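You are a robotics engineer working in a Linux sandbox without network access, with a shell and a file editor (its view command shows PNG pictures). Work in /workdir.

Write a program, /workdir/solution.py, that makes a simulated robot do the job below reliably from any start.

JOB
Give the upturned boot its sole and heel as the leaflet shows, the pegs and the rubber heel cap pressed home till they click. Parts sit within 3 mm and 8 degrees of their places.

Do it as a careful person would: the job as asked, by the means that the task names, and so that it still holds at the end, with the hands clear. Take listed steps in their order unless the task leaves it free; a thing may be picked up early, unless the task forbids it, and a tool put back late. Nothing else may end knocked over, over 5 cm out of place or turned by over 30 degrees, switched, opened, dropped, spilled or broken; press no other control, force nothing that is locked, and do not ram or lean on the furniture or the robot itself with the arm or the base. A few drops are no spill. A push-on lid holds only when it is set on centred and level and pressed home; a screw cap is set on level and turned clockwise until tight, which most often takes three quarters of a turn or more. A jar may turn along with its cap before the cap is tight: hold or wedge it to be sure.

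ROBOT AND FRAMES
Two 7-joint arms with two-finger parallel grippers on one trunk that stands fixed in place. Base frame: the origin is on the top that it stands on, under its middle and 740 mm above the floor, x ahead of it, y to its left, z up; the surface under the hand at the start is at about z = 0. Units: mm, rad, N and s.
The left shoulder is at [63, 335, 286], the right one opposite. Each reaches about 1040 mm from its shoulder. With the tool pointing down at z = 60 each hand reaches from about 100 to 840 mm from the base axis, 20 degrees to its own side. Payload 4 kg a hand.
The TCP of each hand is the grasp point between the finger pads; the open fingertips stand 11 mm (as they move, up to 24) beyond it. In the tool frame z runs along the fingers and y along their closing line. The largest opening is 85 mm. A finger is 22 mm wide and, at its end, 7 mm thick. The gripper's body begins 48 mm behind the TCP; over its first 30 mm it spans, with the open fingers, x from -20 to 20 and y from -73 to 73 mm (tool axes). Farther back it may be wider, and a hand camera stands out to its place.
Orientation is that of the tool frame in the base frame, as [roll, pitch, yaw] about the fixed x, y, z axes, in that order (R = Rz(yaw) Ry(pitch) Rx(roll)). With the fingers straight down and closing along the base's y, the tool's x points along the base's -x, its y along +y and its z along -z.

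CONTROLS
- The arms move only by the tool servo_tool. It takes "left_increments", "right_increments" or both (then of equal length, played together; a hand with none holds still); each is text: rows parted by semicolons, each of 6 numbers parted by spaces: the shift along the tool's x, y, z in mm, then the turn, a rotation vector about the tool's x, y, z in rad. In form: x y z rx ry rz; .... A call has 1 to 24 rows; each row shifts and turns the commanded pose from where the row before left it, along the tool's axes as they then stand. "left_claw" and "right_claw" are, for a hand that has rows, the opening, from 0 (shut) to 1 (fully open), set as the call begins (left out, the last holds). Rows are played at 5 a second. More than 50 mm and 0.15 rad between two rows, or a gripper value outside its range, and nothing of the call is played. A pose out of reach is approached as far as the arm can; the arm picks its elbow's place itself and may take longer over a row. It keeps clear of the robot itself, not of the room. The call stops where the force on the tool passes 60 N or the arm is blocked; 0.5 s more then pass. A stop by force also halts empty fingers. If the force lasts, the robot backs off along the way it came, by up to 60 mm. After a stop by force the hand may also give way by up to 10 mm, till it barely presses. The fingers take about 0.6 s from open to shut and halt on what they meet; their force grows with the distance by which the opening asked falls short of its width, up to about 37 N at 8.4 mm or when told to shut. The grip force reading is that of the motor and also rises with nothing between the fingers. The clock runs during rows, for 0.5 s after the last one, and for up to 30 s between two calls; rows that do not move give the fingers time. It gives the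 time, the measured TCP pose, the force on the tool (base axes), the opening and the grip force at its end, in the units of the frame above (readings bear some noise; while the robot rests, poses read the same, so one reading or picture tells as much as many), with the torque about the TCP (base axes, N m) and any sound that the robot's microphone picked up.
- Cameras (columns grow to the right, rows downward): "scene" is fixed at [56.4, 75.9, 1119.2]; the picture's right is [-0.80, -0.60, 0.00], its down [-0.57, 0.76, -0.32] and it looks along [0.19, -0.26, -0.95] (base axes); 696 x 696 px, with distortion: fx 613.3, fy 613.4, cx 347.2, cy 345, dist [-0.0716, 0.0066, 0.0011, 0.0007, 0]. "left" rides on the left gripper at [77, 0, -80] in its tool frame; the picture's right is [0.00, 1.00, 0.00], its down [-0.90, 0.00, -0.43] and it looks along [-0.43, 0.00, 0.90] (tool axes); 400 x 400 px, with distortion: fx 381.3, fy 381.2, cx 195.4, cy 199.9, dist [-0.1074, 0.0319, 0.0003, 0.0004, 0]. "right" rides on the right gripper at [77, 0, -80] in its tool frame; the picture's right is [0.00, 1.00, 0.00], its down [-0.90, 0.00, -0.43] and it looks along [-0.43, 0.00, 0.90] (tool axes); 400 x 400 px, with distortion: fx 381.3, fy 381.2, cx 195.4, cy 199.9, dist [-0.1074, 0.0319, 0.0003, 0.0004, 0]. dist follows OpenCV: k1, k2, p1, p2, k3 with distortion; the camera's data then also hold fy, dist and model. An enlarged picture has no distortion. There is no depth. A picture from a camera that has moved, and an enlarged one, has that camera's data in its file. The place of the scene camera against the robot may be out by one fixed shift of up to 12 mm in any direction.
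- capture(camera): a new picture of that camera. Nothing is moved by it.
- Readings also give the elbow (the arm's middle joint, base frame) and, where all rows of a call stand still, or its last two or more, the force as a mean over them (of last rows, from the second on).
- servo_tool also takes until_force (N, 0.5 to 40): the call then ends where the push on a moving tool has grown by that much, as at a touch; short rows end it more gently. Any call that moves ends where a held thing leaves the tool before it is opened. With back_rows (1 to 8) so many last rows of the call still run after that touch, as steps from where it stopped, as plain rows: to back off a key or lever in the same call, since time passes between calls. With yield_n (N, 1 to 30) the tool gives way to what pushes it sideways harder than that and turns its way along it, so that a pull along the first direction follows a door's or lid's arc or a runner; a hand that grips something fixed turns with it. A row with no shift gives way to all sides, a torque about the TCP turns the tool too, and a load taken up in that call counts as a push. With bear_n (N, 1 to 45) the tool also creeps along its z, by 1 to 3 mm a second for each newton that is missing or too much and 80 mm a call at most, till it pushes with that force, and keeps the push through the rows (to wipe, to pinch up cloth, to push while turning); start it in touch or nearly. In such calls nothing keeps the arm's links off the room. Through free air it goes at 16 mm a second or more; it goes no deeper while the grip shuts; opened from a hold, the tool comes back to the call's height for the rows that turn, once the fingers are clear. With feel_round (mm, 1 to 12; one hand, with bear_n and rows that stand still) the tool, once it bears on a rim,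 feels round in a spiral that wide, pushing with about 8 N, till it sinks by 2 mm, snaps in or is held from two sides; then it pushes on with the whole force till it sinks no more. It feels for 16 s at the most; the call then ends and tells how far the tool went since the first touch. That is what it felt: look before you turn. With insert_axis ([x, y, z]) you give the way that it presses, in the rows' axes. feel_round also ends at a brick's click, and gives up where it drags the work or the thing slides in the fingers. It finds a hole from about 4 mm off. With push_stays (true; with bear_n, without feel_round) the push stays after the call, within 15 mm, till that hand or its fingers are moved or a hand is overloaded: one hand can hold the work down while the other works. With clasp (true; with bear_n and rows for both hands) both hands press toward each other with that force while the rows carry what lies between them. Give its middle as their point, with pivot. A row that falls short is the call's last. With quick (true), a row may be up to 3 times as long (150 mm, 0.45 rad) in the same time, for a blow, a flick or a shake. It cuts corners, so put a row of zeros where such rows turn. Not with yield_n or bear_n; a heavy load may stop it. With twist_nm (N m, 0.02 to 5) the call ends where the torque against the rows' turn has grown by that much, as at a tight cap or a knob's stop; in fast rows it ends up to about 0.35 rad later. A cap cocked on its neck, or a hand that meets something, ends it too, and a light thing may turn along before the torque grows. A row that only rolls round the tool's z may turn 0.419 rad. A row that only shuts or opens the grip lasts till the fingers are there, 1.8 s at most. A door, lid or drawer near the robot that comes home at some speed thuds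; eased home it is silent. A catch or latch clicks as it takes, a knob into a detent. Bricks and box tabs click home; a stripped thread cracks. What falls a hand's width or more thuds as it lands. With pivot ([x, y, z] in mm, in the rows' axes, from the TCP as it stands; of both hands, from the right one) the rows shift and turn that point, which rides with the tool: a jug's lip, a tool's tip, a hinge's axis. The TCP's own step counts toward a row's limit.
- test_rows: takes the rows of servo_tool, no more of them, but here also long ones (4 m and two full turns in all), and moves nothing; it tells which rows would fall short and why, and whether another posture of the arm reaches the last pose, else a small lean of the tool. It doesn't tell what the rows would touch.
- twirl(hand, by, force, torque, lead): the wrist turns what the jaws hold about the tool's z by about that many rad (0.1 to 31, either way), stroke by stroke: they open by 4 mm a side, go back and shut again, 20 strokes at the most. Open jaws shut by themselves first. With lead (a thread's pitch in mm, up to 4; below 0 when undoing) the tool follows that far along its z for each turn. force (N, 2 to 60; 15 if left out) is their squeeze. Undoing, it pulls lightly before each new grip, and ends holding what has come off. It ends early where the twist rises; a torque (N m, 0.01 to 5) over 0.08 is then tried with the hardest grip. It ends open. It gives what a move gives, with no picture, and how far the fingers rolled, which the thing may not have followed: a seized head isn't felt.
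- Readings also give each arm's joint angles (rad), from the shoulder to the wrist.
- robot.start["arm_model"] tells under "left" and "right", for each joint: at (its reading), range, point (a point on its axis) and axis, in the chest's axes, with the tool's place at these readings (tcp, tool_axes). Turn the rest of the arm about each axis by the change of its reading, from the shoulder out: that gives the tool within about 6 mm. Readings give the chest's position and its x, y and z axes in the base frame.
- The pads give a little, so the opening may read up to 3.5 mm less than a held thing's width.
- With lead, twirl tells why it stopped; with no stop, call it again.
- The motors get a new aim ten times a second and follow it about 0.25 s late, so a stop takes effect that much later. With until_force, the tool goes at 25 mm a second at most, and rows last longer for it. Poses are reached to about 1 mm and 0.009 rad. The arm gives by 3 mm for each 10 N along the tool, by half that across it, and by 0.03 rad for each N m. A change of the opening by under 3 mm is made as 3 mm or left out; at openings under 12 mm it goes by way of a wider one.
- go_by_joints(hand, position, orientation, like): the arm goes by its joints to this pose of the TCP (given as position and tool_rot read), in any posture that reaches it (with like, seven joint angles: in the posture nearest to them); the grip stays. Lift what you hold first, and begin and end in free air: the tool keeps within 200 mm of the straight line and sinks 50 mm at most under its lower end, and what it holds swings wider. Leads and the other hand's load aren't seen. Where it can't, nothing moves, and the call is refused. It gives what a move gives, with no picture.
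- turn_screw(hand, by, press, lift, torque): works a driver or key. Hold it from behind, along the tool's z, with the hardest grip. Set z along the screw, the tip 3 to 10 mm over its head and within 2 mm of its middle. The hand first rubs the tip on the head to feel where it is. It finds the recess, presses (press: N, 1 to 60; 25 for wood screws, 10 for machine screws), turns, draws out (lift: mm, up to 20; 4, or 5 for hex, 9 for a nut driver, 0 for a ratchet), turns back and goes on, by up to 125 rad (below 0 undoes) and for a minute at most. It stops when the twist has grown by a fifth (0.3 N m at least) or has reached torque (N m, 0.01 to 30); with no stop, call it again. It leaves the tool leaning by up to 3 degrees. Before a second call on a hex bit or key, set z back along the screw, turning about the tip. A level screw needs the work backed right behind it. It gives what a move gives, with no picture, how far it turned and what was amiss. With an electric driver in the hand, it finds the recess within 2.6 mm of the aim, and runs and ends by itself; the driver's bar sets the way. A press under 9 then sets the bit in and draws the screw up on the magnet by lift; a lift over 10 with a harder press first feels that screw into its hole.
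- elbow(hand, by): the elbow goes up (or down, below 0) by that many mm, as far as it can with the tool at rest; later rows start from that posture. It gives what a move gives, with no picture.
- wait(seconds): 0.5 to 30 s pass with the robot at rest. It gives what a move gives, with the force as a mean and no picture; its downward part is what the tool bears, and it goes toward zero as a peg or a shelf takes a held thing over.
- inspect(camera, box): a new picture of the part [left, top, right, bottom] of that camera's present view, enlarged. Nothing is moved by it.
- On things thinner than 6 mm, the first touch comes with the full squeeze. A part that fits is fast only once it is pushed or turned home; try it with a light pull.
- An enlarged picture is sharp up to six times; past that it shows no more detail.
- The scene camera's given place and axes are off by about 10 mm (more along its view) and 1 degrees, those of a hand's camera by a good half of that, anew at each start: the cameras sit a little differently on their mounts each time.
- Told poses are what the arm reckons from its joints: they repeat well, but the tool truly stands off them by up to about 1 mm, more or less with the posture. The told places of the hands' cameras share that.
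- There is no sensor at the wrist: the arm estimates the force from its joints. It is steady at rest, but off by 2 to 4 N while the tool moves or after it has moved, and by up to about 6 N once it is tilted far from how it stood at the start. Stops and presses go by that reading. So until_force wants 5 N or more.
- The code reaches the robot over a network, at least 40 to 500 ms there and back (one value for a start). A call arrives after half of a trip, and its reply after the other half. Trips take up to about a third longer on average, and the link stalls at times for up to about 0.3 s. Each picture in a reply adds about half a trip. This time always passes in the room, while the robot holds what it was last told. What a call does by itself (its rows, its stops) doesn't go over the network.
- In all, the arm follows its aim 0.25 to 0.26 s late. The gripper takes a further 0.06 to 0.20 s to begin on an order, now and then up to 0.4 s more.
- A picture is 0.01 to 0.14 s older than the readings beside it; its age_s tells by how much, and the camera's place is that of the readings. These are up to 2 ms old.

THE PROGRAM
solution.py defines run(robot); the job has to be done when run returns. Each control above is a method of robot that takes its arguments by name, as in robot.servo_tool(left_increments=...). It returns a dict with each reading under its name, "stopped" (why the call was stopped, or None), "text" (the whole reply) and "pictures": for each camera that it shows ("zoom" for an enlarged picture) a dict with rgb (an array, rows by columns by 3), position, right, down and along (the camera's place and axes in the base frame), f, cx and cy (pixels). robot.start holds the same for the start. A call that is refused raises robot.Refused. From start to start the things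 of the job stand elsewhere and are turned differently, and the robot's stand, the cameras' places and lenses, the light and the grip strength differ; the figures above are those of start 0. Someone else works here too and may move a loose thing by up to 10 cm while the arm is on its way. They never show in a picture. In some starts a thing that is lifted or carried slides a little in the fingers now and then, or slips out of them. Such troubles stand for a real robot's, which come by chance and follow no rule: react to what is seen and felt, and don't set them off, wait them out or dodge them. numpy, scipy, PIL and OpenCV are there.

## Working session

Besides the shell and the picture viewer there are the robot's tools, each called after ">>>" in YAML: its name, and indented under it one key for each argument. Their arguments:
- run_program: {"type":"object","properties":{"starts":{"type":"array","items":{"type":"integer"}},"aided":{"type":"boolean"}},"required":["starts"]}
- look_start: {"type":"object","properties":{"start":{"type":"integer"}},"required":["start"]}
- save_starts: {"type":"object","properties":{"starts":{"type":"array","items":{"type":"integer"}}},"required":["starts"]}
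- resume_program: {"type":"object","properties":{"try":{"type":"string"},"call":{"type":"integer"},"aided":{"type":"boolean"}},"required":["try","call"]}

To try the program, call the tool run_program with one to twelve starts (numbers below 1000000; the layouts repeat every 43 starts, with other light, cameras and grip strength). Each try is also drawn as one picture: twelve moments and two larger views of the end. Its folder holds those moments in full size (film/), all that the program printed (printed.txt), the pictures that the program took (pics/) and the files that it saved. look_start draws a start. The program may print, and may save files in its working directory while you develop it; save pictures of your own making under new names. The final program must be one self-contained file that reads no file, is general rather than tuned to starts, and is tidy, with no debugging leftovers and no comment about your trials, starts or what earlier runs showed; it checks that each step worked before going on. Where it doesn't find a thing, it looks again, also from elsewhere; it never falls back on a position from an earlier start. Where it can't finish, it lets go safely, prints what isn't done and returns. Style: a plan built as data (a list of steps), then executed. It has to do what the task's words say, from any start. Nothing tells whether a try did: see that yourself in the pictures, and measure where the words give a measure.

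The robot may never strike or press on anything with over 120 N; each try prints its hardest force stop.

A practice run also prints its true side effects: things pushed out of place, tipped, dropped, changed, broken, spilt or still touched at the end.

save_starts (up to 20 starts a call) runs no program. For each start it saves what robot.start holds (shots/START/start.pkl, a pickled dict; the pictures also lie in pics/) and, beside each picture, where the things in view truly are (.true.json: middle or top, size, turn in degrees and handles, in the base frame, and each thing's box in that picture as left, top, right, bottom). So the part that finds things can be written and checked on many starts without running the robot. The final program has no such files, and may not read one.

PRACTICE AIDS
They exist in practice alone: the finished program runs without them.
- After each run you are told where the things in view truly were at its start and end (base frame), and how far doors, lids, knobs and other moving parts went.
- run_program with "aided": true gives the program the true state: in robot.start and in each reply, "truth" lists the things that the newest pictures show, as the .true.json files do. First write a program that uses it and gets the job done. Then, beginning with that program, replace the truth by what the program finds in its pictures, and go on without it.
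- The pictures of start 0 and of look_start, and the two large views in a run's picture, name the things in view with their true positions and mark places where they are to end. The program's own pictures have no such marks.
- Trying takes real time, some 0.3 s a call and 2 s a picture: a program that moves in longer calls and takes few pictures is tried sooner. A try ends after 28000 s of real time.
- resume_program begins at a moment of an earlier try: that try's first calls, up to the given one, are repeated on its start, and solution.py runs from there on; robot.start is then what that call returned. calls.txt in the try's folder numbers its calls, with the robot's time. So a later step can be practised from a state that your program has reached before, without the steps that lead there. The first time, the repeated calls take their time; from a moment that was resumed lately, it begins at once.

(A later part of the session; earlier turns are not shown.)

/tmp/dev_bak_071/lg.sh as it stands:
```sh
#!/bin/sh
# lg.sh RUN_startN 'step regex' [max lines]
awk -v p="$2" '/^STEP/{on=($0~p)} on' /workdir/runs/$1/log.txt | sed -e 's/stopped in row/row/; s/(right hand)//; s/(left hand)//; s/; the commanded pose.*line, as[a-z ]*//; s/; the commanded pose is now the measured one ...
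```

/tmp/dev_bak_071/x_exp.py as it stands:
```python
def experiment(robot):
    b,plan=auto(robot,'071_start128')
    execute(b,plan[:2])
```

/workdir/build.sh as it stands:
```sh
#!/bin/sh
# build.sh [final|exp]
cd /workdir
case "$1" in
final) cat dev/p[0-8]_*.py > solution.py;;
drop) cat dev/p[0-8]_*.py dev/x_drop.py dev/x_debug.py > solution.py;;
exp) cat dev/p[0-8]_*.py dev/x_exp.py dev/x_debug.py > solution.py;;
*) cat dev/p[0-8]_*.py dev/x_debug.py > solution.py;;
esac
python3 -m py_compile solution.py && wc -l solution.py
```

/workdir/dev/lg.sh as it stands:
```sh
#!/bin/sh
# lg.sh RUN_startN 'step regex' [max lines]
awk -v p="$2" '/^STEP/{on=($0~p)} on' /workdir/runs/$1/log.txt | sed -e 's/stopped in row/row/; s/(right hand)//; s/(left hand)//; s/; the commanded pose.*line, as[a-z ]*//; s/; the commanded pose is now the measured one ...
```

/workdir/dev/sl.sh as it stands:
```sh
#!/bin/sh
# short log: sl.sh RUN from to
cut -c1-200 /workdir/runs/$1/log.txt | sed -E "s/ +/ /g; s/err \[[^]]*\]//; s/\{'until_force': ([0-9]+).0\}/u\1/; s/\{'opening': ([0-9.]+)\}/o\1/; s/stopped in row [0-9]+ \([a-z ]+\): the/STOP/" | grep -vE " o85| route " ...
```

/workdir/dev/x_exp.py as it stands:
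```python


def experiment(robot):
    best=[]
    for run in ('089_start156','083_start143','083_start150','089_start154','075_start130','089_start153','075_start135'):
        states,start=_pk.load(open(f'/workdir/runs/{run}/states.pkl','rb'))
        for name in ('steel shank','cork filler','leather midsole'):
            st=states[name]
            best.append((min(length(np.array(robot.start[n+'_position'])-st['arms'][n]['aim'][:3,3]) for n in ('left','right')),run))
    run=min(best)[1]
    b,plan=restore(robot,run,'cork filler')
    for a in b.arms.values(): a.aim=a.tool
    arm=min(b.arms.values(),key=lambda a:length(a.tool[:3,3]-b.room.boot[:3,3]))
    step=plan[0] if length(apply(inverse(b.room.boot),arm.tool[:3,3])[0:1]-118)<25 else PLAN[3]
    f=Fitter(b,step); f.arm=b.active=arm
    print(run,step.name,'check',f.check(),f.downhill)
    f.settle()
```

>>> resume_program:
  try: "089_start154"
  call: 157

```text
start 154: the program ran to its end; ended at 331 s after 11 calls; force stops 0; side effects: none; picture: runs/092_start154/film.png
truly, at the start (base frame, mm): leather midsole middle [492.0, 392.0, 12.0], turned 146.0 degrees; rubber outsole middle [226.0, 302.0, 6.0], turned -94.0 degrees; brown heel lift middle [477.0, -296.0, 19.0], turned -93.0 degrees; cream heel lift middle [485.0, -127.0, 19.0], turned -93.0 degrees; red heel lift middle [481.0, -212.0, 19.0], turned -93.0 degrees; steel shank middle [386.0, -123.0, 19.0], turned -93.0 degrees; cork filler middle [382.0, -208.0, 19.0], turned -93.0 degrees; beech peg middle [191.0, -32.0, 21.0], turned -70.0 degrees; beech peg middle [205.0, -69.0, 21.0], turned -70.0 degrees; beech peg middle [219.0, -107.0, 21.0], turned -70.0 degrees; rubber heel cap middle [377.0, -293.0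, 21.0], turned -93.0 degrees; heel board middle [427.0, -210.0, 9.0], turned -93.0 degrees; leaflet middle [641.0, 67.0, 133.0], turned -90.0 degrees; peg block middle [205.0, -69.0, 8.0], turned -70.0 degrees; sole board middle [412.0, 305.0, 14.0], turned -95.0 degrees
truly, at the end (base frame, mm): leather midsole middle [492.0, 392.0, 12.0], turned 146.0 degrees; rubber outsole middle [226.0, 302.0, 6.0], turned -94.0 degrees; brown heel lift middle [477.0, -296.0, 19.0], turned -93.0 degrees; cream heel lift middle [485.0, -127.0, 19.0], turned -93.0 degrees; red heel lift middle [481.0, -212.0, 19.0], turned -93.0 degrees; steel shank middle [317.0, 60.0, 145.0], turned 89.0 degrees; cork filler middle [321.0, 8.0, 150.0], turned -90.0 degrees; beech peg middle [305.0, 104.0, 152.0], turned -75.0 degrees; beech peg middle [329.0, 104.0, 152.0], turned -105.0 degrees; beech peg middle [317.0, 126.0, 152.0], turned -46.0 degrees; rubber heel cap middle [377.0, -293.0, 21.0], turned -93.0 degrees; peg block middle [205.0, -70.0, 8.0], turned -70.0 degrees; heel board middle [427.0, -210.0, 9.0], turned -93.0 degrees; leaflet middle [641.0, 67.0, 133.0], turned -90.0 degrees; sole board middle [412.0, 305.0, 14.0], turned -95.0 degrees
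089_start154 cork filler check False [-1.  0.  0.] @319 | cork filler: settle True @330
```

>>> resume_program:
  try: "083_start150"
  call: 149

```text
start 150: the program ran to its end; ended at 336 s after 11 calls; force stops 0; side effects: none; picture: runs/093_start150/film.png
truly, at the start (base frame, mm): leather midsole middle [301.0, 523.0, 18.0], turned 102.0 degrees; rubber outsole middle [230.0, 310.0, 6.0], turned 169.0 degrees; brown heel lift middle [460.0, -173.0, 19.0], turned -94.0 degrees; cream heel lift middle [471.0, -4.0, 19.0], turned -94.0 degrees; red heel lift middle [465.0, -89.0, 19.0], turned -94.0 degrees; steel shank middle [372.0, 2.0, 19.0], turned -94.0 degrees; cork filler middle [366.0, -83.0, 19.0], turned -94.0 degrees; beech peg middle [123.0, 4.0, 21.0], turned -54.0 degrees; beech peg middle [146.0, -28.0, 21.0], turned -54.0 degrees; beech peg middle [170.0, -60.0, 21.0], turned -54.0 degrees; rubber heel cap middle [360.0, -168.0, 21.0], turned -94.0 degrees; heel board middle [411.0, -86.0, 9.0], turned -94.0 degrees; leaflet middle [632.0, 176.0, 133.0], turned -91.0 degrees; peg block middle [146.0, -28.0, 8.0], turned -54.0 degrees
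truly, at the end (base frame, mm): leather midsole middle [301.0, 523.0, 18.0], turned 102.0 degrees; rubber outsole middle [230.0, 310.0, 6.0], turned 169.0 degrees; brown heel lift middle [460.0, -173.0, 19.0], turned -94.0 degrees; cream heel lift middle [471.0, -4.0, 19.0], turned -94.0 degrees; red heel lift middle [465.0, -89.0, 19.0], turned -94.0 degrees; steel shank middle [317.0, 159.0, 145.0], turned -89.0 degrees; cork filler middle [320.0, 109.0, 152.0], turned -90.0 degrees; beech peg middle [305.0, 204.0, 152.0], turned -75.0 degrees; beech peg middle [329.0, 204.0, 152.0], turned -75.0 degrees; beech peg middle [317.0, 226.0, 152.0], turned -61.0 degrees; rubber heel cap middle [360.0, -168.0, 21.0], turned -94.0 degrees; peg block middle [146.0, -28.0, 8.0], turned -54.0 degrees; heel board middle [411.0, -86.0, 9.0], turned -94.0 degrees; leaflet middle [632.0, 176.0, 133.0], turned -91.0 degrees; sole board middle [337.0, 434.0, 14.0], turned -105.0 degrees
075_start130 steel shank check False [ 0.43  0.89 -0.15] @323 | steel shank: settle False @335
```

```bash
cd /workdir; sed -i "s/    run=min(best)\[1\]/    run='083_start150'/" dev/x_exp.py; ./build.sh exp; grep -n ">>>\|^STEP" runs/089_start163/log.txt | cut -c1-150
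```

```text
2098 solution.py
44:STEP peg 1 call 45
67:>>> peg 1: press
92:STEP peg 2 call 77
117:STEP peg 3 call 100
140:>>> peg 3: probe [-1.4  0. ]
145:STEP steel shank call 126
166:STEP cork filler call 146
188:STEP leather midsole call 167
211:>>> leather midsole: the pegs did not find the holes
222:>>> leather midsole: the pegs did not find the holes
225:>>> leather midsole: set_down
231:>>> leather midsole: attempt returned False
255:>>> leather midsole: probe [1.4 0. ]
260:STEP rubber outsole call 236
285:>>> rubber outsole: it yields, and has to be taken by its middle
300:>>> rubber outsole: the left hand was stopped on its way: stopped in row 5 (left hand): the held thing left the tool; the commanded pose is now th
316:>>> rubber outsole: the left hand was stopped on its way: stopped in row 5 (left hand): the held thing left the tool; the commanded pose is now th
339:>>> rubber outsole: the fingers met something on their way down
345:>>> rubber outsole: drag_out
352:>>> rubber outsole: no hand could take it where it lay
363:>>> rubber outsole: the fingers met something on their way down
378:>>> rubber outsole: the left hand was stopped on its way: stopped in row 3 (left hand): the held thing left the tool; the commanded pose is now th
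414:STEP brown heel lift call 345
438:STEP cream heel lift call 367
461:STEP red heel lift call 388
484:STEP alignment of the soles call 409
490:STEP rubber heel cap call 414
517:>>> The sole and the heel are fitted.
```

>>> resume_program:
  try: "083_start150"
  call: 149

```text
start 150: the program ran to its end; ended at 337 s after 11 calls; force stops 0; side effects: none; picture: runs/094_start150/film.png
truly, at the start (base frame, mm): leather midsole middle [301.0, 523.0, 18.0], turned 102.0 degrees; rubber outsole middle [230.0, 310.0, 6.0], turned 169.0 degrees; brown heel lift middle [460.0, -173.0, 19.0], turned -94.0 degrees; cream heel lift middle [471.0, -4.0, 19.0], turned -94.0 degrees; red heel lift middle [465.0, -89.0, 19.0], turned -94.0 degrees; steel shank middle [372.0, 2.0, 19.0], turned -94.0 degrees; cork filler middle [366.0, -83.0, 19.0], turned -94.0 degrees; beech peg middle [123.0, 4.0, 21.0], turned -54.0 degrees; beech peg middle [146.0, -28.0, 21.0], turned -54.0 degrees; beech peg middle [170.0, -60.0, 21.0], turned -54.0 degrees; rubber heel cap middle [360.0, -168.0, 21.0], turned -94.0 degrees; heel board middle [411.0, -86.0, 9.0], turned -94.0 degrees; leaflet middle [632.0, 176.0, 133.0], turned -91.0 degrees; peg block middle [146.0, -28.0, 8.0], turned -54.0 degrees
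truly, at the end (base frame, mm): leather midsole middle [301.0, 523.0, 18.0], turned 102.0 degrees; rubber outsole middle [230.0, 310.0, 6.0], turned 169.0 degrees; brown heel lift middle [460.0, -173.0, 19.0], turned -94.0 degrees; cream heel lift middle [471.0, -4.0, 19.0], turned -94.0 degrees; red heel lift middle [465.0, -89.0, 19.0], turned -94.0 degrees; steel shank middle [317.0, 159.0, 145.0], turned -89.0 degrees; cork filler middle [320.0, 109.0, 150.0], turned -90.0 degrees; beech peg middle [305.0, 204.0, 152.0], turned -75.0 degrees; beech peg middle [329.0, 204.0, 152.0], turned -75.0 degrees; beech peg middle [317.0, 226.0, 152.0], turned -61.0 degrees; rubber heel cap middle [360.0, -168.0, 21.0], turned -94.0 degrees; heel board middle [411.0, -86.0, 9.0], turned -94.0 degrees; peg block middle [146.0, -28.0, 8.0], turned -54.0 degrees; leaflet middle [632.0, 176.0, 133.0], turned -91.0 degrees; sole board middle [337.0, 434.0, 14.0], turned -105.0 degrees
083_start150 cork filler check False [ 0.03 -1.    0.  ] @323 | cork filler: settle True @336
```

```bash
cd /workdir; dev/sl.sh 089_start163 180 400 | cut -c1-135
```

```text
 l reach t368 #173 [441.2 409.4 69.7]  w85.1/0 F[-2. -0. 3.] 
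 l line t370 #174 [441.2 409.4 69.7]  w61.2/0 F[-2. -0. 3.] o61.2 
 fit63 MIDSOLE p[53, 54] (433.76 382.58 5.93 | 13.24 0.30 104.01) sup 1.00 moved [-0. 0.5 0.06 -0.42 0.14 -0.05]
 l line t372 #176 [436.3 408.2 49.1]  w61.2/0 F[-0. -0. 2.] u15 
 l line t376 #177 [431.7 406.9 21.6]  w62.5/2 F[1. 0. 8.] u8 
 l line t378 #178 [431.7 406.9 21.6]  w52.4/20 F[2. 0. 9.] o32.2 
 l line t380 #179 [431.7 406.9 66.6]  w52.4/21 F[ 0. -2. -0.] 
 fit64 MIDSOLE p[55] (433.79 383.14 45.79 | 13.78 0.25 105.69) sup 0.99 moved [ 0.44 -0.48 0.1 -0.12 0.32 1.56]
 l reach t391 #182 [316.7 202. 210.7]  w52.0/21 F[1. 0. 0.] 
 fit65 MIDSOLE p[56] (316.34 221.66 190.79 | -1.53 2.02 -90.60) sup 1.00 moved [ 2.68 -0.49 -2.12 -1.62 2.11 -0.68]
 l line t393 #184 [317. 206.4 193.1]  w52.0/21 F[-0. 0. 2.] u10 
 l line t396 #185 [317. 206.4 183.1]  w52.0/21 F[ 0. -0. 2.] u8 STOP force on the tool changed by as much as 
 fit66 MIDSOLE p[57] (317.09 224.87 172.34 | -0.01 9.71 -90.21) sup 1.00 moved [ 0.91 -0.1 -8.22 -0.33 9.81 -0.14]
 l line t398 #187 [318.5 209.4 191. ]  w52.0/22 F[-2. -0. 0.] u20 
 l line t400 #188 [318.5 209.4 181. ]  w52.0/21 F[-1. 0. 2.] u8 STOP force on the tool changed by as much as 
 fit67 MIDSOLE p[58] (318.94 225.21 170.90 | -0.08 5.62 -89.97) sup 1.00 moved [ 0.7 0.02 -4.84 -0.19 5.65 0. ]
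>>> leather midsole: the pegs did not find the holes
 l line t404 #191 [318.5 209.4 221.1]  w52.0/21 F[-0. 0. -1.] u15 
 fit68 MIDSOLE p[59] (317.80 225.43 206.35 | -0.01 5.76 -89.92) sup 1.00 moved [ 0.07 -0.01 -0.04 0.06 0.15 0.02]
 l reach t406 #193 [317. 211. 206.2]  w52.0/20 F[-2. -1. 2.] 
 fit69 MIDSOLE p[60] (316.86 225.03 189.47 | 0.09 0.31 -90.05) sup 1.00 moved [ 0.03 -0.01 0.01 0.04 0.04 -0. ]
 l line t408 #195 [316.8 211.4 189. ]  w52.0/21 F[-2. -1. 3.] u10 
 l line t411 #196 [316.8 211.4 179. ]  w52.0/21 F[-1. 1. 2.] u8 STOP force on the tool changed by as much as 
 fit70 MIDSOLE p[61] (316.46 224.42 171.56 | -0.64 9.34 -90.18) sup 1.00 moved [ 0.87 0.08 -8.4 -0.32 9.66 0.05]
 l line t412 #198 [318.2 213.7 186.1]  w52.0/21 F[-1. -1. 1.] u20 
 l line t414 #199 [318.2 213.7 176.1]  w51.7/21 F[-1. -1. 2.] u8 STOP force on the tool changed by as much as 
 fit71 MIDSOLE p[62] (318.07 225.67 171.39 | 0.03 7.52 -89.74) sup 1.00 moved [ 0.86 0.1 -6.54 -0.04 7.43 0.12]
>>> leather midsole: the pegs did not find the holes
 l line t419 #202 [318.2 213.7 216.1]  w51.7/21 F[-1. -0. -1.] u15 
 fit72 MIDSOLE p[63] (317.70 225.15 207.07 | -0.13 7.78 -89.73) sup 0.93 moved [ 0.02 0.03 0.01 -0.19 0.26 0. ]
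>>> leather midsole: set_down
 l reach t435 #207 [160. 90. 80.8]  w51.7/21 F[-0. -0. -2.] 
 l line t438 #208 [160. 90. 20.8]  w51.7/21 F[-2. 0. -0.] u7 
 l line t440 #209 [160. 90. 20.8]  w61.6/0 F[-3. 0. -0.] o61.2 
 l line t442 #210 [160. 90. 88.3]  w61.6/0 F[-2. -1. -1.] 
>>> leather midsole: attempt returned False
 r reach t444 #211 [ 446.2 -226.5 400. ]  w51.1/0 F[-1. 4. -1.] 
 l reach t447 #212 [204.4 73.8 217.8]  w61.6/0 F[ 0. -1. 1.] 
 fit73 MIDSOLE p[64] (144.18 98.72 -0.02 | -0.68 1.73 -30.38) sup 1.00 moved [-1.7 -0.92 -1.51 -0.68 1.73 -0.37]
 fit74 MIDSOLE p[65] (144.22 98.69 0.26 | -0.49 1.78 -30.37) sup 1.00 moved [ 0.05 -0.04 0.21 0.19 0.06 0.01]
 grip left (14.00 0.02 19.64 | 180.00 0.00 0.00) pitch 0 cost 0.0 side 1 cpu 0.3
 l reach t453 #216 [158.3 91.1 66.7]  w85.1/0 F[-0. -0. 2.] 
 l line t455 #217 [158.3 91.1 66.7]  w59.2/0 F[-0. -0. 2.] o59.0 
 fit75 MIDSOLE p[65, 66] (144.23 98.87 0.93 | -0.30 2.11 -30.34) sup 1.00 moved [-0.05 0.17 0.22 0.2 0.33 0.03]
 l line t457 #219 [157.8 91.2 45.6]  w59.2/0 F[-0. 0. 3.] u15 
 l line t460 #220 [157. 91.5 21.7]  w59.2/0 F[ 0. -2. 2.] u8 
 l line t461 #221 [157. 91.5 21.7]  w50.8/21 F[ 0. -2. 2.] o30.0 
 l line t463 #222 [157. 91.5 66.7]  w50.8/21 F[-3. -1. -3.] 
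 fit76 MIDSOLE p[67] (143.86 98.94 46.06 | -0.06 2.21 -30.23) sup 0.98 moved [ 0.25 -0.06 0.18 0.24 0.04 0.08]
 l reach t473 #225 [317.1 211.6 211. ]  w50.8/21 F[-2. -1. 1.] 
 fit77 MIDSOLE p[68] (316.50 224.85 189.54 | 0.08 0.35 -89.91) sup 1.00 moved [ 0.03 -0.01 -0.15 0.08 0.17 0. ]
 l line t475 #227 [317. 212.1 193.5]  w50.8/21 F[-1. 0. 0.] u10 
 l line t477 #228 [317. 212.1 183.5]  w50.8/20 F[-1. -1. 3.] u8 STOP force on the tool changed by as much as 
 fit78 MIDSOLE p[69] (317.07 224.77 168.08 | 0.00 8.31 -89.83) sup 0.98 moved [ 0.66 0.12 -8.45 -0.05 8.62 0.09]
 l line t479 #230 [318.4 215.1 192.1]  w50.8/21 F[-2. -1. -1.] u20 
 l line t481 #231 [318.4 215.1 182.1]  w50.8/20 F[-0. -0. 3.] u8 
 fit79 MIDSOLE p[70] (318.02 225.95 165.58 | -0.04 7.36 -89.89) sup 0.95 moved [ 0.74 0.06 -7.41 -0.1 7.64 0.07]
 depth 3.9
>>> leather midsole: probe [1.4 0. ]
 l line t485 #233 [318.4 216.9 167.1]  w50.8/20 F[-1. 0. 2.] u8 
 l line t487 #234 [318.4 216.9 167.1]  w59.9/0 F[-1. 0. 2.] o59.8 
 l line t488 #235 [318.4 216.9 212.1]  w59.9/0 F[-2. -0. -1.] 
 fit80 MIDSOLE p[71] (316.49 224.85 142.83 | 0.47 -0.23 -89.61) sup 0.89 moved [ 0.34 0.18 0.18 0.47 -0.23 0.34]
STEP rubber outsole call 236
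 l reach t493 #237 [204.8 458.2 219.8]  w59.9/0 F[ 0. -3. 0.] 
 fit81 OUTSOLE p[72] (276.26 477.12 15.21 | -8.85 7.00 -157.09) sup 0.86 moved [ 3.17 1.82 4.61 -8.77 7.07 -0.55]
 fit82 OUTSOLE p[72] (139.26 420.24 37.10 | -30.46 17.58 20.04) sup 0.48 moved [ 7.68 3.9 10.11 -29.6 18.2 0.83]
 fit83 OUTSOLE p[72] (275.14 476.41 -17.13 | -8.03 -8.59 -157.28) sup 0.56 moved [-0.73 1.66 -6.25 -8.3 8.68 -0.65]
  ... fit93 OUTSOLE p[73] (276.22 477.15 15.46 | -8.42 7.03 -157.11) sup 0.88 moved [ 0. -0.18 0.2 0.44 0.03 -0.01]
 grip left (15.04 -2.60 18.28 | 171.12 19.78 176.97) pitch -20 cost 3.2 side 1 cpu 0.5
 l reach t506 #241 [269.8 474.2 75.8]  w84.8/0 F[-2. 1. 1.] 
 l line t508 #242 [269.8 474.2 75.8]  w58.9/0 F[-2. 1. 1.] o59.0 
 fit94 OUTSOLE p[73, 74] (275.98 477.40 15.87 | -7.30 6.82 -157.22) sup 0.87 moved [ 0.04 -0.82 0.65 1.13 -0.2 -0.14]
 l line t510 #244 [265. 473.5 55.8]  w58.9/0 F[-1. 1. 2.] u15 
 l line t514 #245 [260.1 471. 28.4]  w59.2/0 F[ 2. -0. 6.] u8 
 l line t516 #246 [260.1 471. 28.4]  w34.7/9 F[ 0. 0. 14.] o30.0 
 l line t518 #247 [260.1 471. 28.4]  w59.6/0 F[ 1. -1. 0.] o59.0 
 l line t520 #248 [265. 473.5 51.8]  w59.6/0 F[-0. 0. -1.] 
>>> rubber outsole: it yields, and has to be taken by its middle
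 l line t522 #249 [265. 473.5 86.8]  w59.6/0 F[-1. -1. -1.] u15 
 l reach t524 #250 [238.9 492.9 215.7]  w59.6/0 F[ 1. -2. -0.] 
 fit95 OUTSOLE p[75] (274.81 477.48 14.50 | -8.19 6.69 -156.78) sup 0.95 moved [ 2.07 -0.11 -0.47 -8.13 6.73 -0.3 ]
 fit96 OUTSOLE p[76] (274.80 477.63 15.05 | -8.24 6.72 -156.76) sup 0.99 moved [-0.11 -0.17 0.47 -0.06 0.03 0.02]
 grip left (80.17 -2.54 21.78 | 170.59 29.44 175.34) pitch -20 cost 2.6 side 1 cpu 0.8
 l reach t530 #254 [215.7 451.6 68.8]  w85.1/0 F[2. 1. 2.] 
 l line t532 #255 [215.7 451.6 68.8]  w70.4/0 F[1. 1. 2.] o70.0 
 fit97 OUTSOLE p[76, 77] (274.75 478.27 16.53 | -7.83 7.00 -156.69) sup 0.94 moved [-0.33 -0.75 0.98 0.4 0.27 0.11]
 l line t534 #257 [207.9 449.1 50.6]  w70.4/0 F[-2. -1. 2.] u15 
 l line t538 #258 [199.4 445.3 24.5]  w70.4/0 F[-0. 2. 5.] u8 STOP force on the tool changed by as much as 
 l line t540 #259 [200. 445.6 22.8]  w71.6/2 F[-1. 1. 10.] 
 l line t542 #260 [200. 445.6 22.8]  w46.1/10 F[ 2. -3. 26.] o41.0 
 l line t543 #261 [200. 445.6 67.8]  w40.9/0 F[-0. 1. -0.] STOP held thing left the tool; the commanded pose is now the measu
>>> rubber outsole: the left hand was stopped on its way: STOP held thing left the tool; the commanded pose is now the measur
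 l line t547 #263 [199.9 446. 88.5]  w40.9/0 F[-1. 1. -1.] u15 
 l reach t549 #264 [235.1 495.7 208.9]  w40.9/0 F[-0. -0. -1.] 
 fit98 OUTSOLE p[78] (272.75 475.31 13.89 | -7.32 6.42 -156.00) sup 0.98 moved [-0.26 -1.04 6.17 -7.31 6.41 0.41]
 fit99 OUTSOLE p[79] (272.86 475.31 13.92 | -7.17 6.37 -155.98) sup 0.97 moved [-0.11 0.02 0.09 0.15 -0.05 0.01]
 grip left (40.83 -2.84 17.45 | 172.08 25.90 176.52) pitch -20 cost 5.2 side 1 cpu 1.3
 l reach t556 #268 [247.6 464.7 69.3]  w84.8/0 F[ 1. -1. 3.] 
 l line t558 #269 [247.6 464.7 69.3]  w62.8/0 F[ 1. -1. 3.] o62.7 
 fit100 OUTSOLE p[79, 80] (272.77 476.07 15.24 | -7.05 6.60 -155.92) sup 0.97 moved [-0.33 -0.78 0.89 0.1 0.22 0.09]
 l line t560 #271 [240.9 462.6 50.7]  w62.8/0 F[-1. 0. 2.] u15 
 l line t564 #272 [233.6 459.3 24.1]  w62.8/0 F[0. 2. 2.] u8 STOP force on the tool changed by as much as was
 l line t565 #273 [234.9 459.9 25.2]  w63.5/1 F[ 0. 2. 10.] 
 l line t567 #274 [234.9 459.9 25.2]  w29.2/21 F[-2. 4. 25.] o16.1 
 l line t568 #275 [234.9 459.9 35.2]  w28.8/21 F[-1. 1. 0.] 
 l line t570 #276 [264.9 459.9 48.2]  w16.0/0 F[-2. -2. 1.] u15 STOP held thing left the tool; the commanded 
>>> rubber outsole: the left hand was stopped on its way: STOP held thing left the tool; the commanded pose is now the measur
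 l line t574 #278 [265.4 459.7 83.7]  w16.0/0 F[-1. -1. 0.] u15 
 l reach t580 #279 [218.5 442.4 217.7]  w16.0/0 F[-1. 0. -0.] 
 fit101 OUTSOLE p[81] (299.25 468.26 14.84 | -8.06 6.53 -163.37) sup 0.90 moved [ 3.81 1.87 6.94 -7.97 6.61 -0.91]
 fit102 OUTSOLE p[81] (158.70 422.47 26.32 | -24.31 14.50 16.73) sup 0.51 moved [ 8.18 2.07 6.19 -24.02 14.55 1.84]
 fit103 OUTSOLE p[81] (299.28 468.29 14.53 | -7.95 6.42 -163.36) sup 0.89 moved [ 5.61 1.85 5.37 -7.97 23.66 0.28]
  ... fit113 OUTSOLE p[82] (299.16 468.28 15.84 | -8.29 6.81 -163.38) sup 0.93 moved [ 0.03 -0.09 0.59 -0.23 0.28 0.03]
 grip left (15.21 -2.33 17.29 | 170.32 31.63 174.89) pitch -32 cost 8.8 side 1 cpu 0.5
 l reach t590 #283 [301.1 468.6 72.1]  w85.1/0 F[ 0. -1. 3.] 
 l line t592 #284 [301.1 468.6 72.1]  w60.5/0 F[ 0. -1. 3.] o59.9 
 fit114 OUTSOLE p[82, 83] (298.87 468.49 16.76 | -6.20 7.18 -163.33) sup 0.87 moved [ 0.18 -0.69 0.41 2.09 0.35 0.1 ]
 l line t594 #286 [291.6 467.6 53.9]  w60.5/0 F[-1. -0. 1.] u15 
 l line t597 #287 [282.2 464. 28.2]  w60.5/0 F[0. 0. 3.] u8 STOP force on the tool changed by as much 
>>> rubber outsole: the fingers met something on their way down
 l line t599 #288 [286.3 465.5 74.4]  w60.5/0 F[ 0. -3. 0.] u15 
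 l reach t604 #289 [212.6 447.5 225.3]  w60.5/0 F[-0. 0. 0.] 
 fit115 OUTSOLE p[84] (299.47 468.49 15.27 | -8.32 6.78 -163.37) sup 0.91 moved [ 2.29 -0.22 -0.52 -8.23 6.87 -0.87]
 fit116 OUTSOLE p[85] (299.42 468.53 16.30 | -8.24 6.95 -163.39) sup 0.94 moved [-0.05 -0.21 0.77 0.08 0.17 0. ]
>>> rubber outsole: drag_out
 l line t610 #293 [212.6 447.5 225.3]  w0.0/16 F[-0. 0. 0.] o0.0 
 l reach t616 #294 [236.6 451. 86.8]  w0.0/16 F[-1. -1. 2.] 
 l line t618 #295 [227.7 445.9 58.6]  w0.0/16 F[0. 0. 3.] u15 
 l line t621 #296 [223.3 443.4 32.5]  w0.0/16 F[ 1. -1. 2.] u8 STOP force on the tool changed by as mu
 l line t624 #297 [203. 483.6 41.3]  w0.0/16 F[-0. -1. 0.] u18 
 l line t625 #298 [216.3 491.3 83.6]  w0.0/16 F[ 1. 0. -0.] 
>>> rubber outsole: no hand could take it where it lay
 l reach t630 #299 [189.6 484. 225.2]  w0.0/16 F[-3. -1. 1.] 
 fit117 OUTSOLE p[86] (298.69 467.32 15.65 | -8.00 6.77 -164.03) sup 0.96 moved [ 1.79 0.23 -0.4 -7.88 6.91 -1.55]
 fit118 OUTSOLE p[87] (298.55 467.52 16.67 | -7.88 7.17 -163.90) sup 0.96 moved [ 0.02 -0.15 0.47 0.11 0.37 0.18]
 grip left (80.17 -2.46 21.99 | 171.02 29.47 175.55) pitch -20 cost 2.6 side 1 cpu 1.6
 l reach t640 #303 [236.3 448.9 70.2]  w84.8/0 F[-3. -2. -0.] 
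 l line t642 #304 [236.3 448.9 70.2]  w69.7/0 F[-3. -2. -0.] o70.0 
 fit119 OUTSOLE p[87, 88] (298.32 467.78 16.72 | -6.58 7.16 -163.88) sup 0.93 moved [ 0.15 -0.54 0.05 1.3 -0.01 0.02]
 l line t644 #306 [228. 447.8 50.8]  w69.7/0 F[2. 1. 0.] u15 
 l line t646 #307 [219.3 444.9 24.7]  w70.0/1 F[0. 0. 2.] u8 STOP force on the tool changed by as much a
>>> rubber outsole: the fingers met something on their way down
 l line t648 #308 [226.3 447.3 80.7]  w70.0/0 F[-1. -1. 1.] u15 
 l reach t650 #309 [263.5 487.4 216.9]  w70.0/0 F[ 1. -0. -0.] 
 fit120 OUTSOLE p[89] (298.26 466.94 14.59 | -6.90 6.83 -163.97) sup 0.97 moved [ 1.34 0.63 -1.57 -6.78 6.94 -1.56]
 fit121 OUTSOLE p[90] (298.23 466.93 14.57 | -6.80 6.76 -163.96) sup 0.98 moved [ 0.01 -0.01 0.09 0.1 -0.07 0.01]
 grip left (38.05 -1.00 20.43 | 178.93 38.12 179.34) pitch -32 cost 6.4 side 1 cpu 1.9
 l reach t657 #313 [283.5 457.4 70.9]  w84.8/0 F[-2. 0. 1.] 
 l line t659 #314 [283.5 457.4 70.9]  w62.8/0 F[-2. -0. 2.] o62.7 
 fit122 OUTSOLE p[90, 91] (298.11 467.57 16.64 | -6.87 7.12 -163.87) sup 0.83 moved [-0.24 -0.69 1.48 -0.08 0.34 0.13]
 l line t661 #316 [272.3 456.5 53.8]  w62.8/0 F[ 1. -2. 1.] u15 
 l line t665 #317 [259.8 455. 28.2]  w62.8/0 F[ 2. -2. 3.] u8 STOP force on the tool changed by as much as 
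 l line t666 #318 [262.1 455.3 29.3]  w64.1/2 F[ 0. -3. 10.] 
 l line t668 #319 [262.1 455.3 29.3]  w25.2/20 F[ 2. -9. 23.] o16.1 
 l line t670 #320 [262.1 455.3 74.3]  w16.0/0 F[-1. -1. -0.] STOP held thing left the tool; the commanded pose is now the mea
>>> rubber outsole: the left hand was stopped on its way: STOP held thing left the tool; the commanded pose is now the measur
 l line t674 #322 [262.3 455.8 82.9]  w16.0/0 F[1. 0. 0.] u15 
 l reach t679 #323 [216.6 436.1 217.8]  w15.7/0 F[-2. 0. -0.] 
 fit123 OUTSOLE p[92] (291.25 477.46 10.52 | -2.59 5.30 -174.26) sup 0.87 moved [ 1.91 -0.22 4.51 -2.58 5.3 -0.14]
 fit124 OUTSOLE p[92] (145.34 461.85 32.46 | -28.27 17.29 4.44) sup 0.57 moved [ 10.42 4.78 8.1 -27.82 17.32 2.75]
 fit125 OUTSOLE p[92] (291.29 477.44 10.34 | -2.47 5.21 -174.26) sup 0.87 moved [ 3.1 -0.22 3.7 -2.46 22.4 0.22]
  ... fit135 OUTSOLE p[93] (291.21 477.37 10.64 | -2.06 5.32 -174.32) sup 0.89 moved [ 0.05 -0.1 0.1 0.54 0.03 -0.06]
 grip left (91.89 0.01 27.60 | 180.00 25.81 180.00) pitch -20 cost 3.1 side 1 cpu 0.7
 l reach t690 #327 [213.5 467.2 71.7]  w85.1/0 F[ 2. -0. 3.] 
 l line t692 #328 [213.5 467.2 71.7]  w72.4/0 F[1. 1. 4.] o72.1 
 fit136 OUTSOLE p[93, 94] (291.19 477.49 10.82 | 0.04 5.55 -174.22) sup 0.87 moved [ 0.04 -0.4 -0.12 2.09 0.23 0.1 ]
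 l line t694 #330 [205.8 468.9 51.9]  w72.4/0 F[1. 0. 1.] u15 
 l line t696 #331 [197.5 468. 29.4]  w72.4/0 F[ 1. -0. 2.] u8 
 l line t698 #332 [197.5 468. 29.4]  w46.4/6 F[ 1. -2. 7.] o43.1 
 l line t700 #333 [197.5 468. 74.4]  w45.5/4 F[-0. 1. -2.] 
 fit137 None p[95] (289.99 478.99 52.15 | 0.79 5.26 -173.19) sup 0.90 moved [ 0.7 0.08 -0.32 0.92 -0.23 1.16]
 l reach t710 #336 [316.9 134.9 220.3]  w45.5/4 F[-1. 1. 0.] 
 fit138 None p[96] (315.22 224.59 189.73 | -0.37 0.12 -90.02) sup 0.86 moved [ 0.39 0.1 -0.11 -0.47 0.06 -0.01]
 l line t712 #338 [317.8 135.3 204.4]  w45.5/4 F[ 0. -1. 0.] u8 
 l line t714 #339 [317.8 135.3 201.2]  w45.5/4 F[1. 0. 1.] u8 
 l line t720 #341 [317.8 135.3 178.2]  w85.1/0 F[-1. 0. 1.] u8 
 l line t721 #342 [317.8 135.3 178.2]  w61.9/2 F[0. 0. 2.] o61.1 
 l line t723 #343 [317.8 135.3 178.2]  w72.0/0 F[0. 0. 1.] o72.1 
 l line t724 #344 [317.8 135.3 223.2]  w72.0/0 F[ 1. -1. -1.] 
 fit139 OUTSOLE p[97] (316.38 225.44 145.96 | 0.08 -0.06 -89.61) sup 0.95 moved [-0.23 0.15 -0.92 0.08 -0.06 0.35]
STEP brown heel lift call 345
 r reach t730 #346 [ 454.4 -251.8 140.9]  w51.1/0 F[-0. 3. 1.] 
 fit140 BROWN_LIFT p[98] (480.14 -235.73 16.44 | -0.13 0.06 -92.70) sup 1.00 moved [ 0.1 0.06 -0.57 -0.12 0.06 -2.7 ]
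 fit141 BROWN_LIFT p[99] (480.13 -235.70 16.76 | -1.00 0.49 -92.74) sup 1.00 moved [ 0. 0.06 0.25 -0.87 0.42 -0.03]
 grip right (11.61 0.00 22.13 | 180.00 0.00 90.00) pitch 0 cost 0.0 side 1 cpu 0.1
 l reach t738 #350 [328.5 598.7 660. ]  w72.0/0 F[-1. 0. 0.] 
 r reach t740 #351 [ 480.7 -247.9 83.8]  w85.1/0 F[-1. 2. -0.] 
 r line t742 #352 [ 480.7 -247.9 83.8]  w58.0/0 F[-0. 2. -0.] o58.0 
 fit142 BROWN_LIFT p[99, 100] (480.04 -235.41 16.35 | -0.29 0.16 -92.67) sup 1.00 moved [-0.31 -0.14 -0.36 0.71 -0.33 0.06]
 r line t744 #354 [ 479.7 -247.1 62.4]  w58.0/0 F[-0. 1. 0.] u15 
 r line t747 #355 [ 479.6 -247.1 38.4]  w58.0/0 F[-1. 1. 1.] u8 
 r line t749 #356 [ 479.6 -247.1 38.4]  w49.1/21 F[-0. 1. 1.] o29.0 
 r line t751 #357 [ 479.6 -247.1 83.4]  w49.1/21 F[-0. 2. -1.] 
 fit143 BROWN_LIFT p[101] (480.31 -235.33 61.36 | -0.31 0.15 -92.70) sup 0.98 moved [ 0.23 -0.13 -0.27 -0.01 -0.02 -0.13]
 r reach t757 #360 [317.3 214.4 211.4]  w49.1/21 F[ 0. 2. -1.] 
 fit144 BROWN_LIFT p[102] (316.57 225.90 189.54 | 0.01 -0.12 -90.41) sup 0.99 moved [ 0.01 0.07 0.07 0.08 0.09 -0.08]
 r line t759 #362 [316.9 214.7 194.2]  w49.1/21 F[0. 3. 0.] u10 
 r line t761 #363 [316.9 214.7 184.2]  w49.1/21 F[-1. 2. 1.] u8 
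 depth 7.0
 r line t763 #364 [316.9 214.7 173.5]  w49.1/21 F[-0. 1. 2.] u8 
 r line t765 #365 [316.9 214.7 173.5]  w58.3/0 F[-0. 1. 2.] o58.1 
 r line t766 #366 [316.9 214.7 218.5]  w58.0/0 F[0. 2. 1.] 
 fit145 BROWN_LIFT p[103] (316.68 226.27 151.70 | -0.13 -0.01 -89.84) sup 0.89 moved [-0.46 -0.08 0.6 -0.13 -0.01 0.31]
STEP cream heel lift call 367
 r reach t772 #368 [463.7 -88.9 141. ]  w58.0/0 F[0. 3. 2.] 
 fit146 CREAM_LIFT p[104] (487.53 -65.77 16.21 | -0.09 0.07 -92.74) sup 1.00 moved [-0.42 0.35 -0.81 -0.08 0.08 -2.74]
 fit147 CREAM_LIFT p[105] (487.55 -65.70 16.97 | -0.62 0.95 -92.77) sup 1.00 moved [-0.01 0.06 0.58 -0.54 0.88 -0.03]
 grip right (12.03 0.00 22.27 | 180.00 0.00 90.00) pitch 0 cost 0.0 side 1 cpu 0.0
 r reach t778 #372 [487.6 -78.9 84. ]  w85.1/0 F[1. 2. 2.] 
 r line t779 #373 [487.6 -78.9 84. ]  w57.2/0 F[1. 2. 1.] o57.2 
 fit148 CREAM_LIFT p[105, 106] (487.57 -65.75 16.49 | -0.39 0.21 -92.73) sup 1.00 moved [ 0. 0.01 -0.32 0.23 -0.75 0.03]
 r line t782 #375 [487.3 -77.9 62.7]  w57.2/0 F[0. 2. 2.] u15 
 r line t784 #376 [487.1 -77.9 38.7]  w57.2/0 F[0. 2. 2.] u8 
 r line t786 #377 [487.1 -77.9 38.7]  w48.4/21 F[0. 2. 2.] o28.2 
 r line t788 #378 [487.1 -77.9 83.7]  w48.4/21 F[ 0. 3. -1.] 
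 fit149 CREAM_LIFT p[107] (486.64 -66.03 61.68 | -0.39 0.03 -92.65) sup 1.00 moved [ 0.37 -0.12 -0.18 0.04 -0.15 -0.03]
 r reach t793 #381 [317.4 213.9 211. ]  w48.4/21 F[-0. 1. -1.] 
 fit150 CREAM_LIFT p[108] (317.01 225.81 189.42 | -0.06 -0.24 -90.37) sup 1.00 moved [ 0. 0.06 0.08 0.05 0.01 -0.04]
 r line t795 #383 [316.9 213.9 193.6]  w48.4/20 F[-1. 1. 1.] u10 
 r line t797 #384 [316.9 213.9 183.6]  w48.4/21 F[-1. 1. 1.] u8 
```

```bash
cd /workdir; dev/lg.sh 089_start153 outsole 200 150 | grep -v " fit" | sed -E 's/err \[[^]]*\]//' | awk '/route left None/{n++; next} /reach/{if($0==last)next} {last=$0; print}' | head -70
```

```text
STEP rubber outsole call 193
 l reach t405 #194 [ 87.8 112. 201.9]  w62.1/0 F[1. 1. 1.] 
 l line t407 #195 [ 87.8 112. 201.9]  w84.8/0 F[1. 1. 1.] {'opening': 85.0} 
 grip left (78.81 -0.77 23.97 | -179.22 -9.77 -0.13) pitch 0 cost 5.5 side 1 cpu 1.1
 l reach t425 #200 [103.3 102.1 72.5]  w84.8/0 F[0. 0. 1.] 
 l line t427 #201 [103.3 102.1 72.5]  w69.9/0 F[0. 0. 1.] {'opening': 70.0} 
 l line t429 #203 [100.7 105.5 52.6]  w69.9/0 F[ 1. -1. 1.] u15 
 l line t432 #204 [ 98.8 106.7 24.7]  w69.9/0 F[-0. 0. 1.] u8 
 l line t434 #205 [ 98.8 106.7 24.7]  w42.9/5 F[0. 0. 3.] {'opening': 41.0} 
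 l line t435 #206 [ 98.8 106.7 34.7]  w42.9/4 F[-1. -0. -1.] 
 l line t441 #207 [ 83.8 132.6 47.7]  w42.9/5 F[ 0. -1. 0.] u15 left hand out of reach, approached as far as th
 l line t442 #208 [ 83.8 132.6 47.7]  w42.9/5 F[-0. -1. -0.] u15 left hand out of reach, approached as far as th
 l line t443 #209 [ 83.8 132.6 69.7]  w42.9/5 F[ 0. -0. -0.] 
 l line t444 #210 [ 83.8 132.6 69.7]  w42.9/4 F[ 0. -1. 0.] 
 l reach t444 #211 [216.4 47.1 212.3]  w42.9/4 F[ 0. -1. 0.] 
>>> rubber outsole: the left arm has no free way
 l line t460 #213 [ 83.8 132.6 104.7]  w42.9/5 F[-0. -0. 0.] u15 
 l reach t460 #214 [217. 47.4 213.2]  w42.9/5 F[-0. -0. 0.] 
>>> rubber outsole: the left arm has no free way
>>> rubber outsole: set_down
 l reach t478 #216 [370. 90. 88.9]  w42.9/5 F[-0. -0. 0.] 
 l reach t478 #216 [280. 540. 88.9]  w42.9/5 F[-0. -0. 0.] 
 l reach t478 #216 [310. 540. 88.9]  w42.9/5 F[-0. -0. 0.] 
 l reach t478 #216 [280. 540. 88.9]  w42.9/5 F[-0. -0. 0.] 
 l reach t478 #216 [520. 330. 88.9]  w42.9/5 F[-0. -0. 0.] 
 l reach t478 #216 [340. 540. 88.9]  w42.9/5 F[-0. -0. 0.] 
 l reach t478 #216 [340. 90. 88.9]  w42.9/5 F[-0. -0. 0.] 
 l reach t478 #216 [310. 540. 88.9]  w42.9/5 F[-0. -0. 0.] 
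 l reach t478 #216 [370. 540. 88.9]  w42.9/5 F[-0. -0. 0.] 
 l reach t478 #216 [340. 540. 88.9]  w42.9/5 F[-0. -0. 0.] 
 l reach t478 #216 [340. 90. 88.9]  w42.9/5 F[-0. -0. 0.] 
 l reach t478 #216 [370. 90. 88.9]  w42.9/5 F[-0. -0. 0.] 
 l reach t478 #216 [400. 540. 88.9]  w42.9/5 F[-0. -0. 0.] 
 l reach t478 #216 [370. 540. 88.9]  w42.9/5 F[-0. -0. 0.] 
 l reach t478 #216 [490. 360. 88.9]  w42.9/5 F[-0. -0. 0.] 
 l reach t478 #216 [400. 540. 88.9]  w42.9/5 F[-0. -0. 0.] 
 l reach t478 #216 [490. 390. 88.9]  w42.9/5 F[-0. -0. 0.] 
 l reach t478 #216 [430. 540. 88.9]  w42.9/5 F[-0. -0. 0.] 
 l reach t478 #216 [430. 510. 88.9]  w42.9/5 F[-0. -0. 0.] 
 l reach t478 #216 [280. 540. 88.9]  w42.9/5 F[-0. -0. 0.] 
 l reach t478 #216 [310. 540. 88.9]  w42.9/5 F[-0. -0. 0.] 
 l reach t478 #216 [520. 360. 88.9]  w42.9/5 F[-0. -0. 0.] 
 l reach t478 #216 [280. 540. 88.9]  w42.9/5 F[-0. -0. 0.] 
 l reach t478 #216 [520. 330. 88.9]  w42.9/5 F[-0. -0. 0.] 
 l reach t478 #216 [340. 540. 88.9]  w42.9/5 F[-0. -0. 0.] 
 l reach t478 #216 [220. 540. 88.9]  w42.9/5 F[-0. -0. 0.] 
 l reach t478 #216 [460. 510. 88.9]  w42.9/5 F[-0. -0. 0.] 
 l reach t478 #216 [310. 540. 88.9]  w42.9/5 F[-0. -0. 0.] 
 l reach t478 #216 [250. 540. 88.9]  w42.9/5 F[-0. -0. 0.] 
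 l reach t478 #216 [370. 540. 88.9]  w42.9/5 F[-0. -0. 0.] 
 l reach t478 #216 [520. 330. 88.9]  w42.9/5 F[-0. -0. 0.] 
 l reach t478 #216 [340. 540. 88.9]  w42.9/5 F[-0. -0. 0.] 
 l reach t478 #216 [220. 540. 88.9]  w42.9/5 F[-0. -0. 0.] 
 l reach t478 #216 [400. 540. 88.9]  w42.9/5 F[-0. -0. 0.] 
 l reach t478 #216 [250. 540. 88.9]  w42.9/5 F[-0. -0. 0.] 
 l reach t478 #216 [370. 540. 88.9]  w42.9/5 F[-0. -0. 0.] 
 l reach t478 #216 [430. 540. 88.9]  w42.9/5 F[-0. -0. 0.] 
 l reach t478 #216 [400. 540. 88.9]  w42.9/5 F[-0. -0. 0.] 
 l reach t478 #216 [520. 360. 88.9]  w42.9/5 F[-0. -0. 0.] 
 l reach t478 #216 [370. 120. 88.9]  w42.9/5 F[-0. -0. 0.] 
 l reach t478 #216 [520. 330. 88.9]  w42.9/5 F[-0. -0. 0.] 
 l reach t478 #216 [430. 540. 88.9]  w42.9/5 F[-0. -0. 0.] 
 l reach t478 #216 [370. 60. 88.9]  w42.9/5 F[-0. -0. 0.] 
 l reach t478 #216 [430. 540. 88.9]  w42.9/5 F[-0. -0. 0.] 
 l reach t478 #216 [490. 360. 88.9]  w42.9/5 F[-0. -0. 0.] 
 l reach t478 #216 [520. 360. 88.9]  w42.9/5 F[-0. -0. 0.] 
 l reach t478 #216 [370. 120. 88.9]  w42.9/5 F[-0. -0. 0.] 
 l reach t478 #216 [220. 540. 88.9]  w42.9/5 F[-0. -0. 0.] 
 l reach t478 #216 [430. 540. 88.9]  w42.9/5 F[-0. -0. 0.] 
 l reach t478 #216 [250. 540. 88.9]  w42.9/5 F[-0. -0. 0.] 
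```

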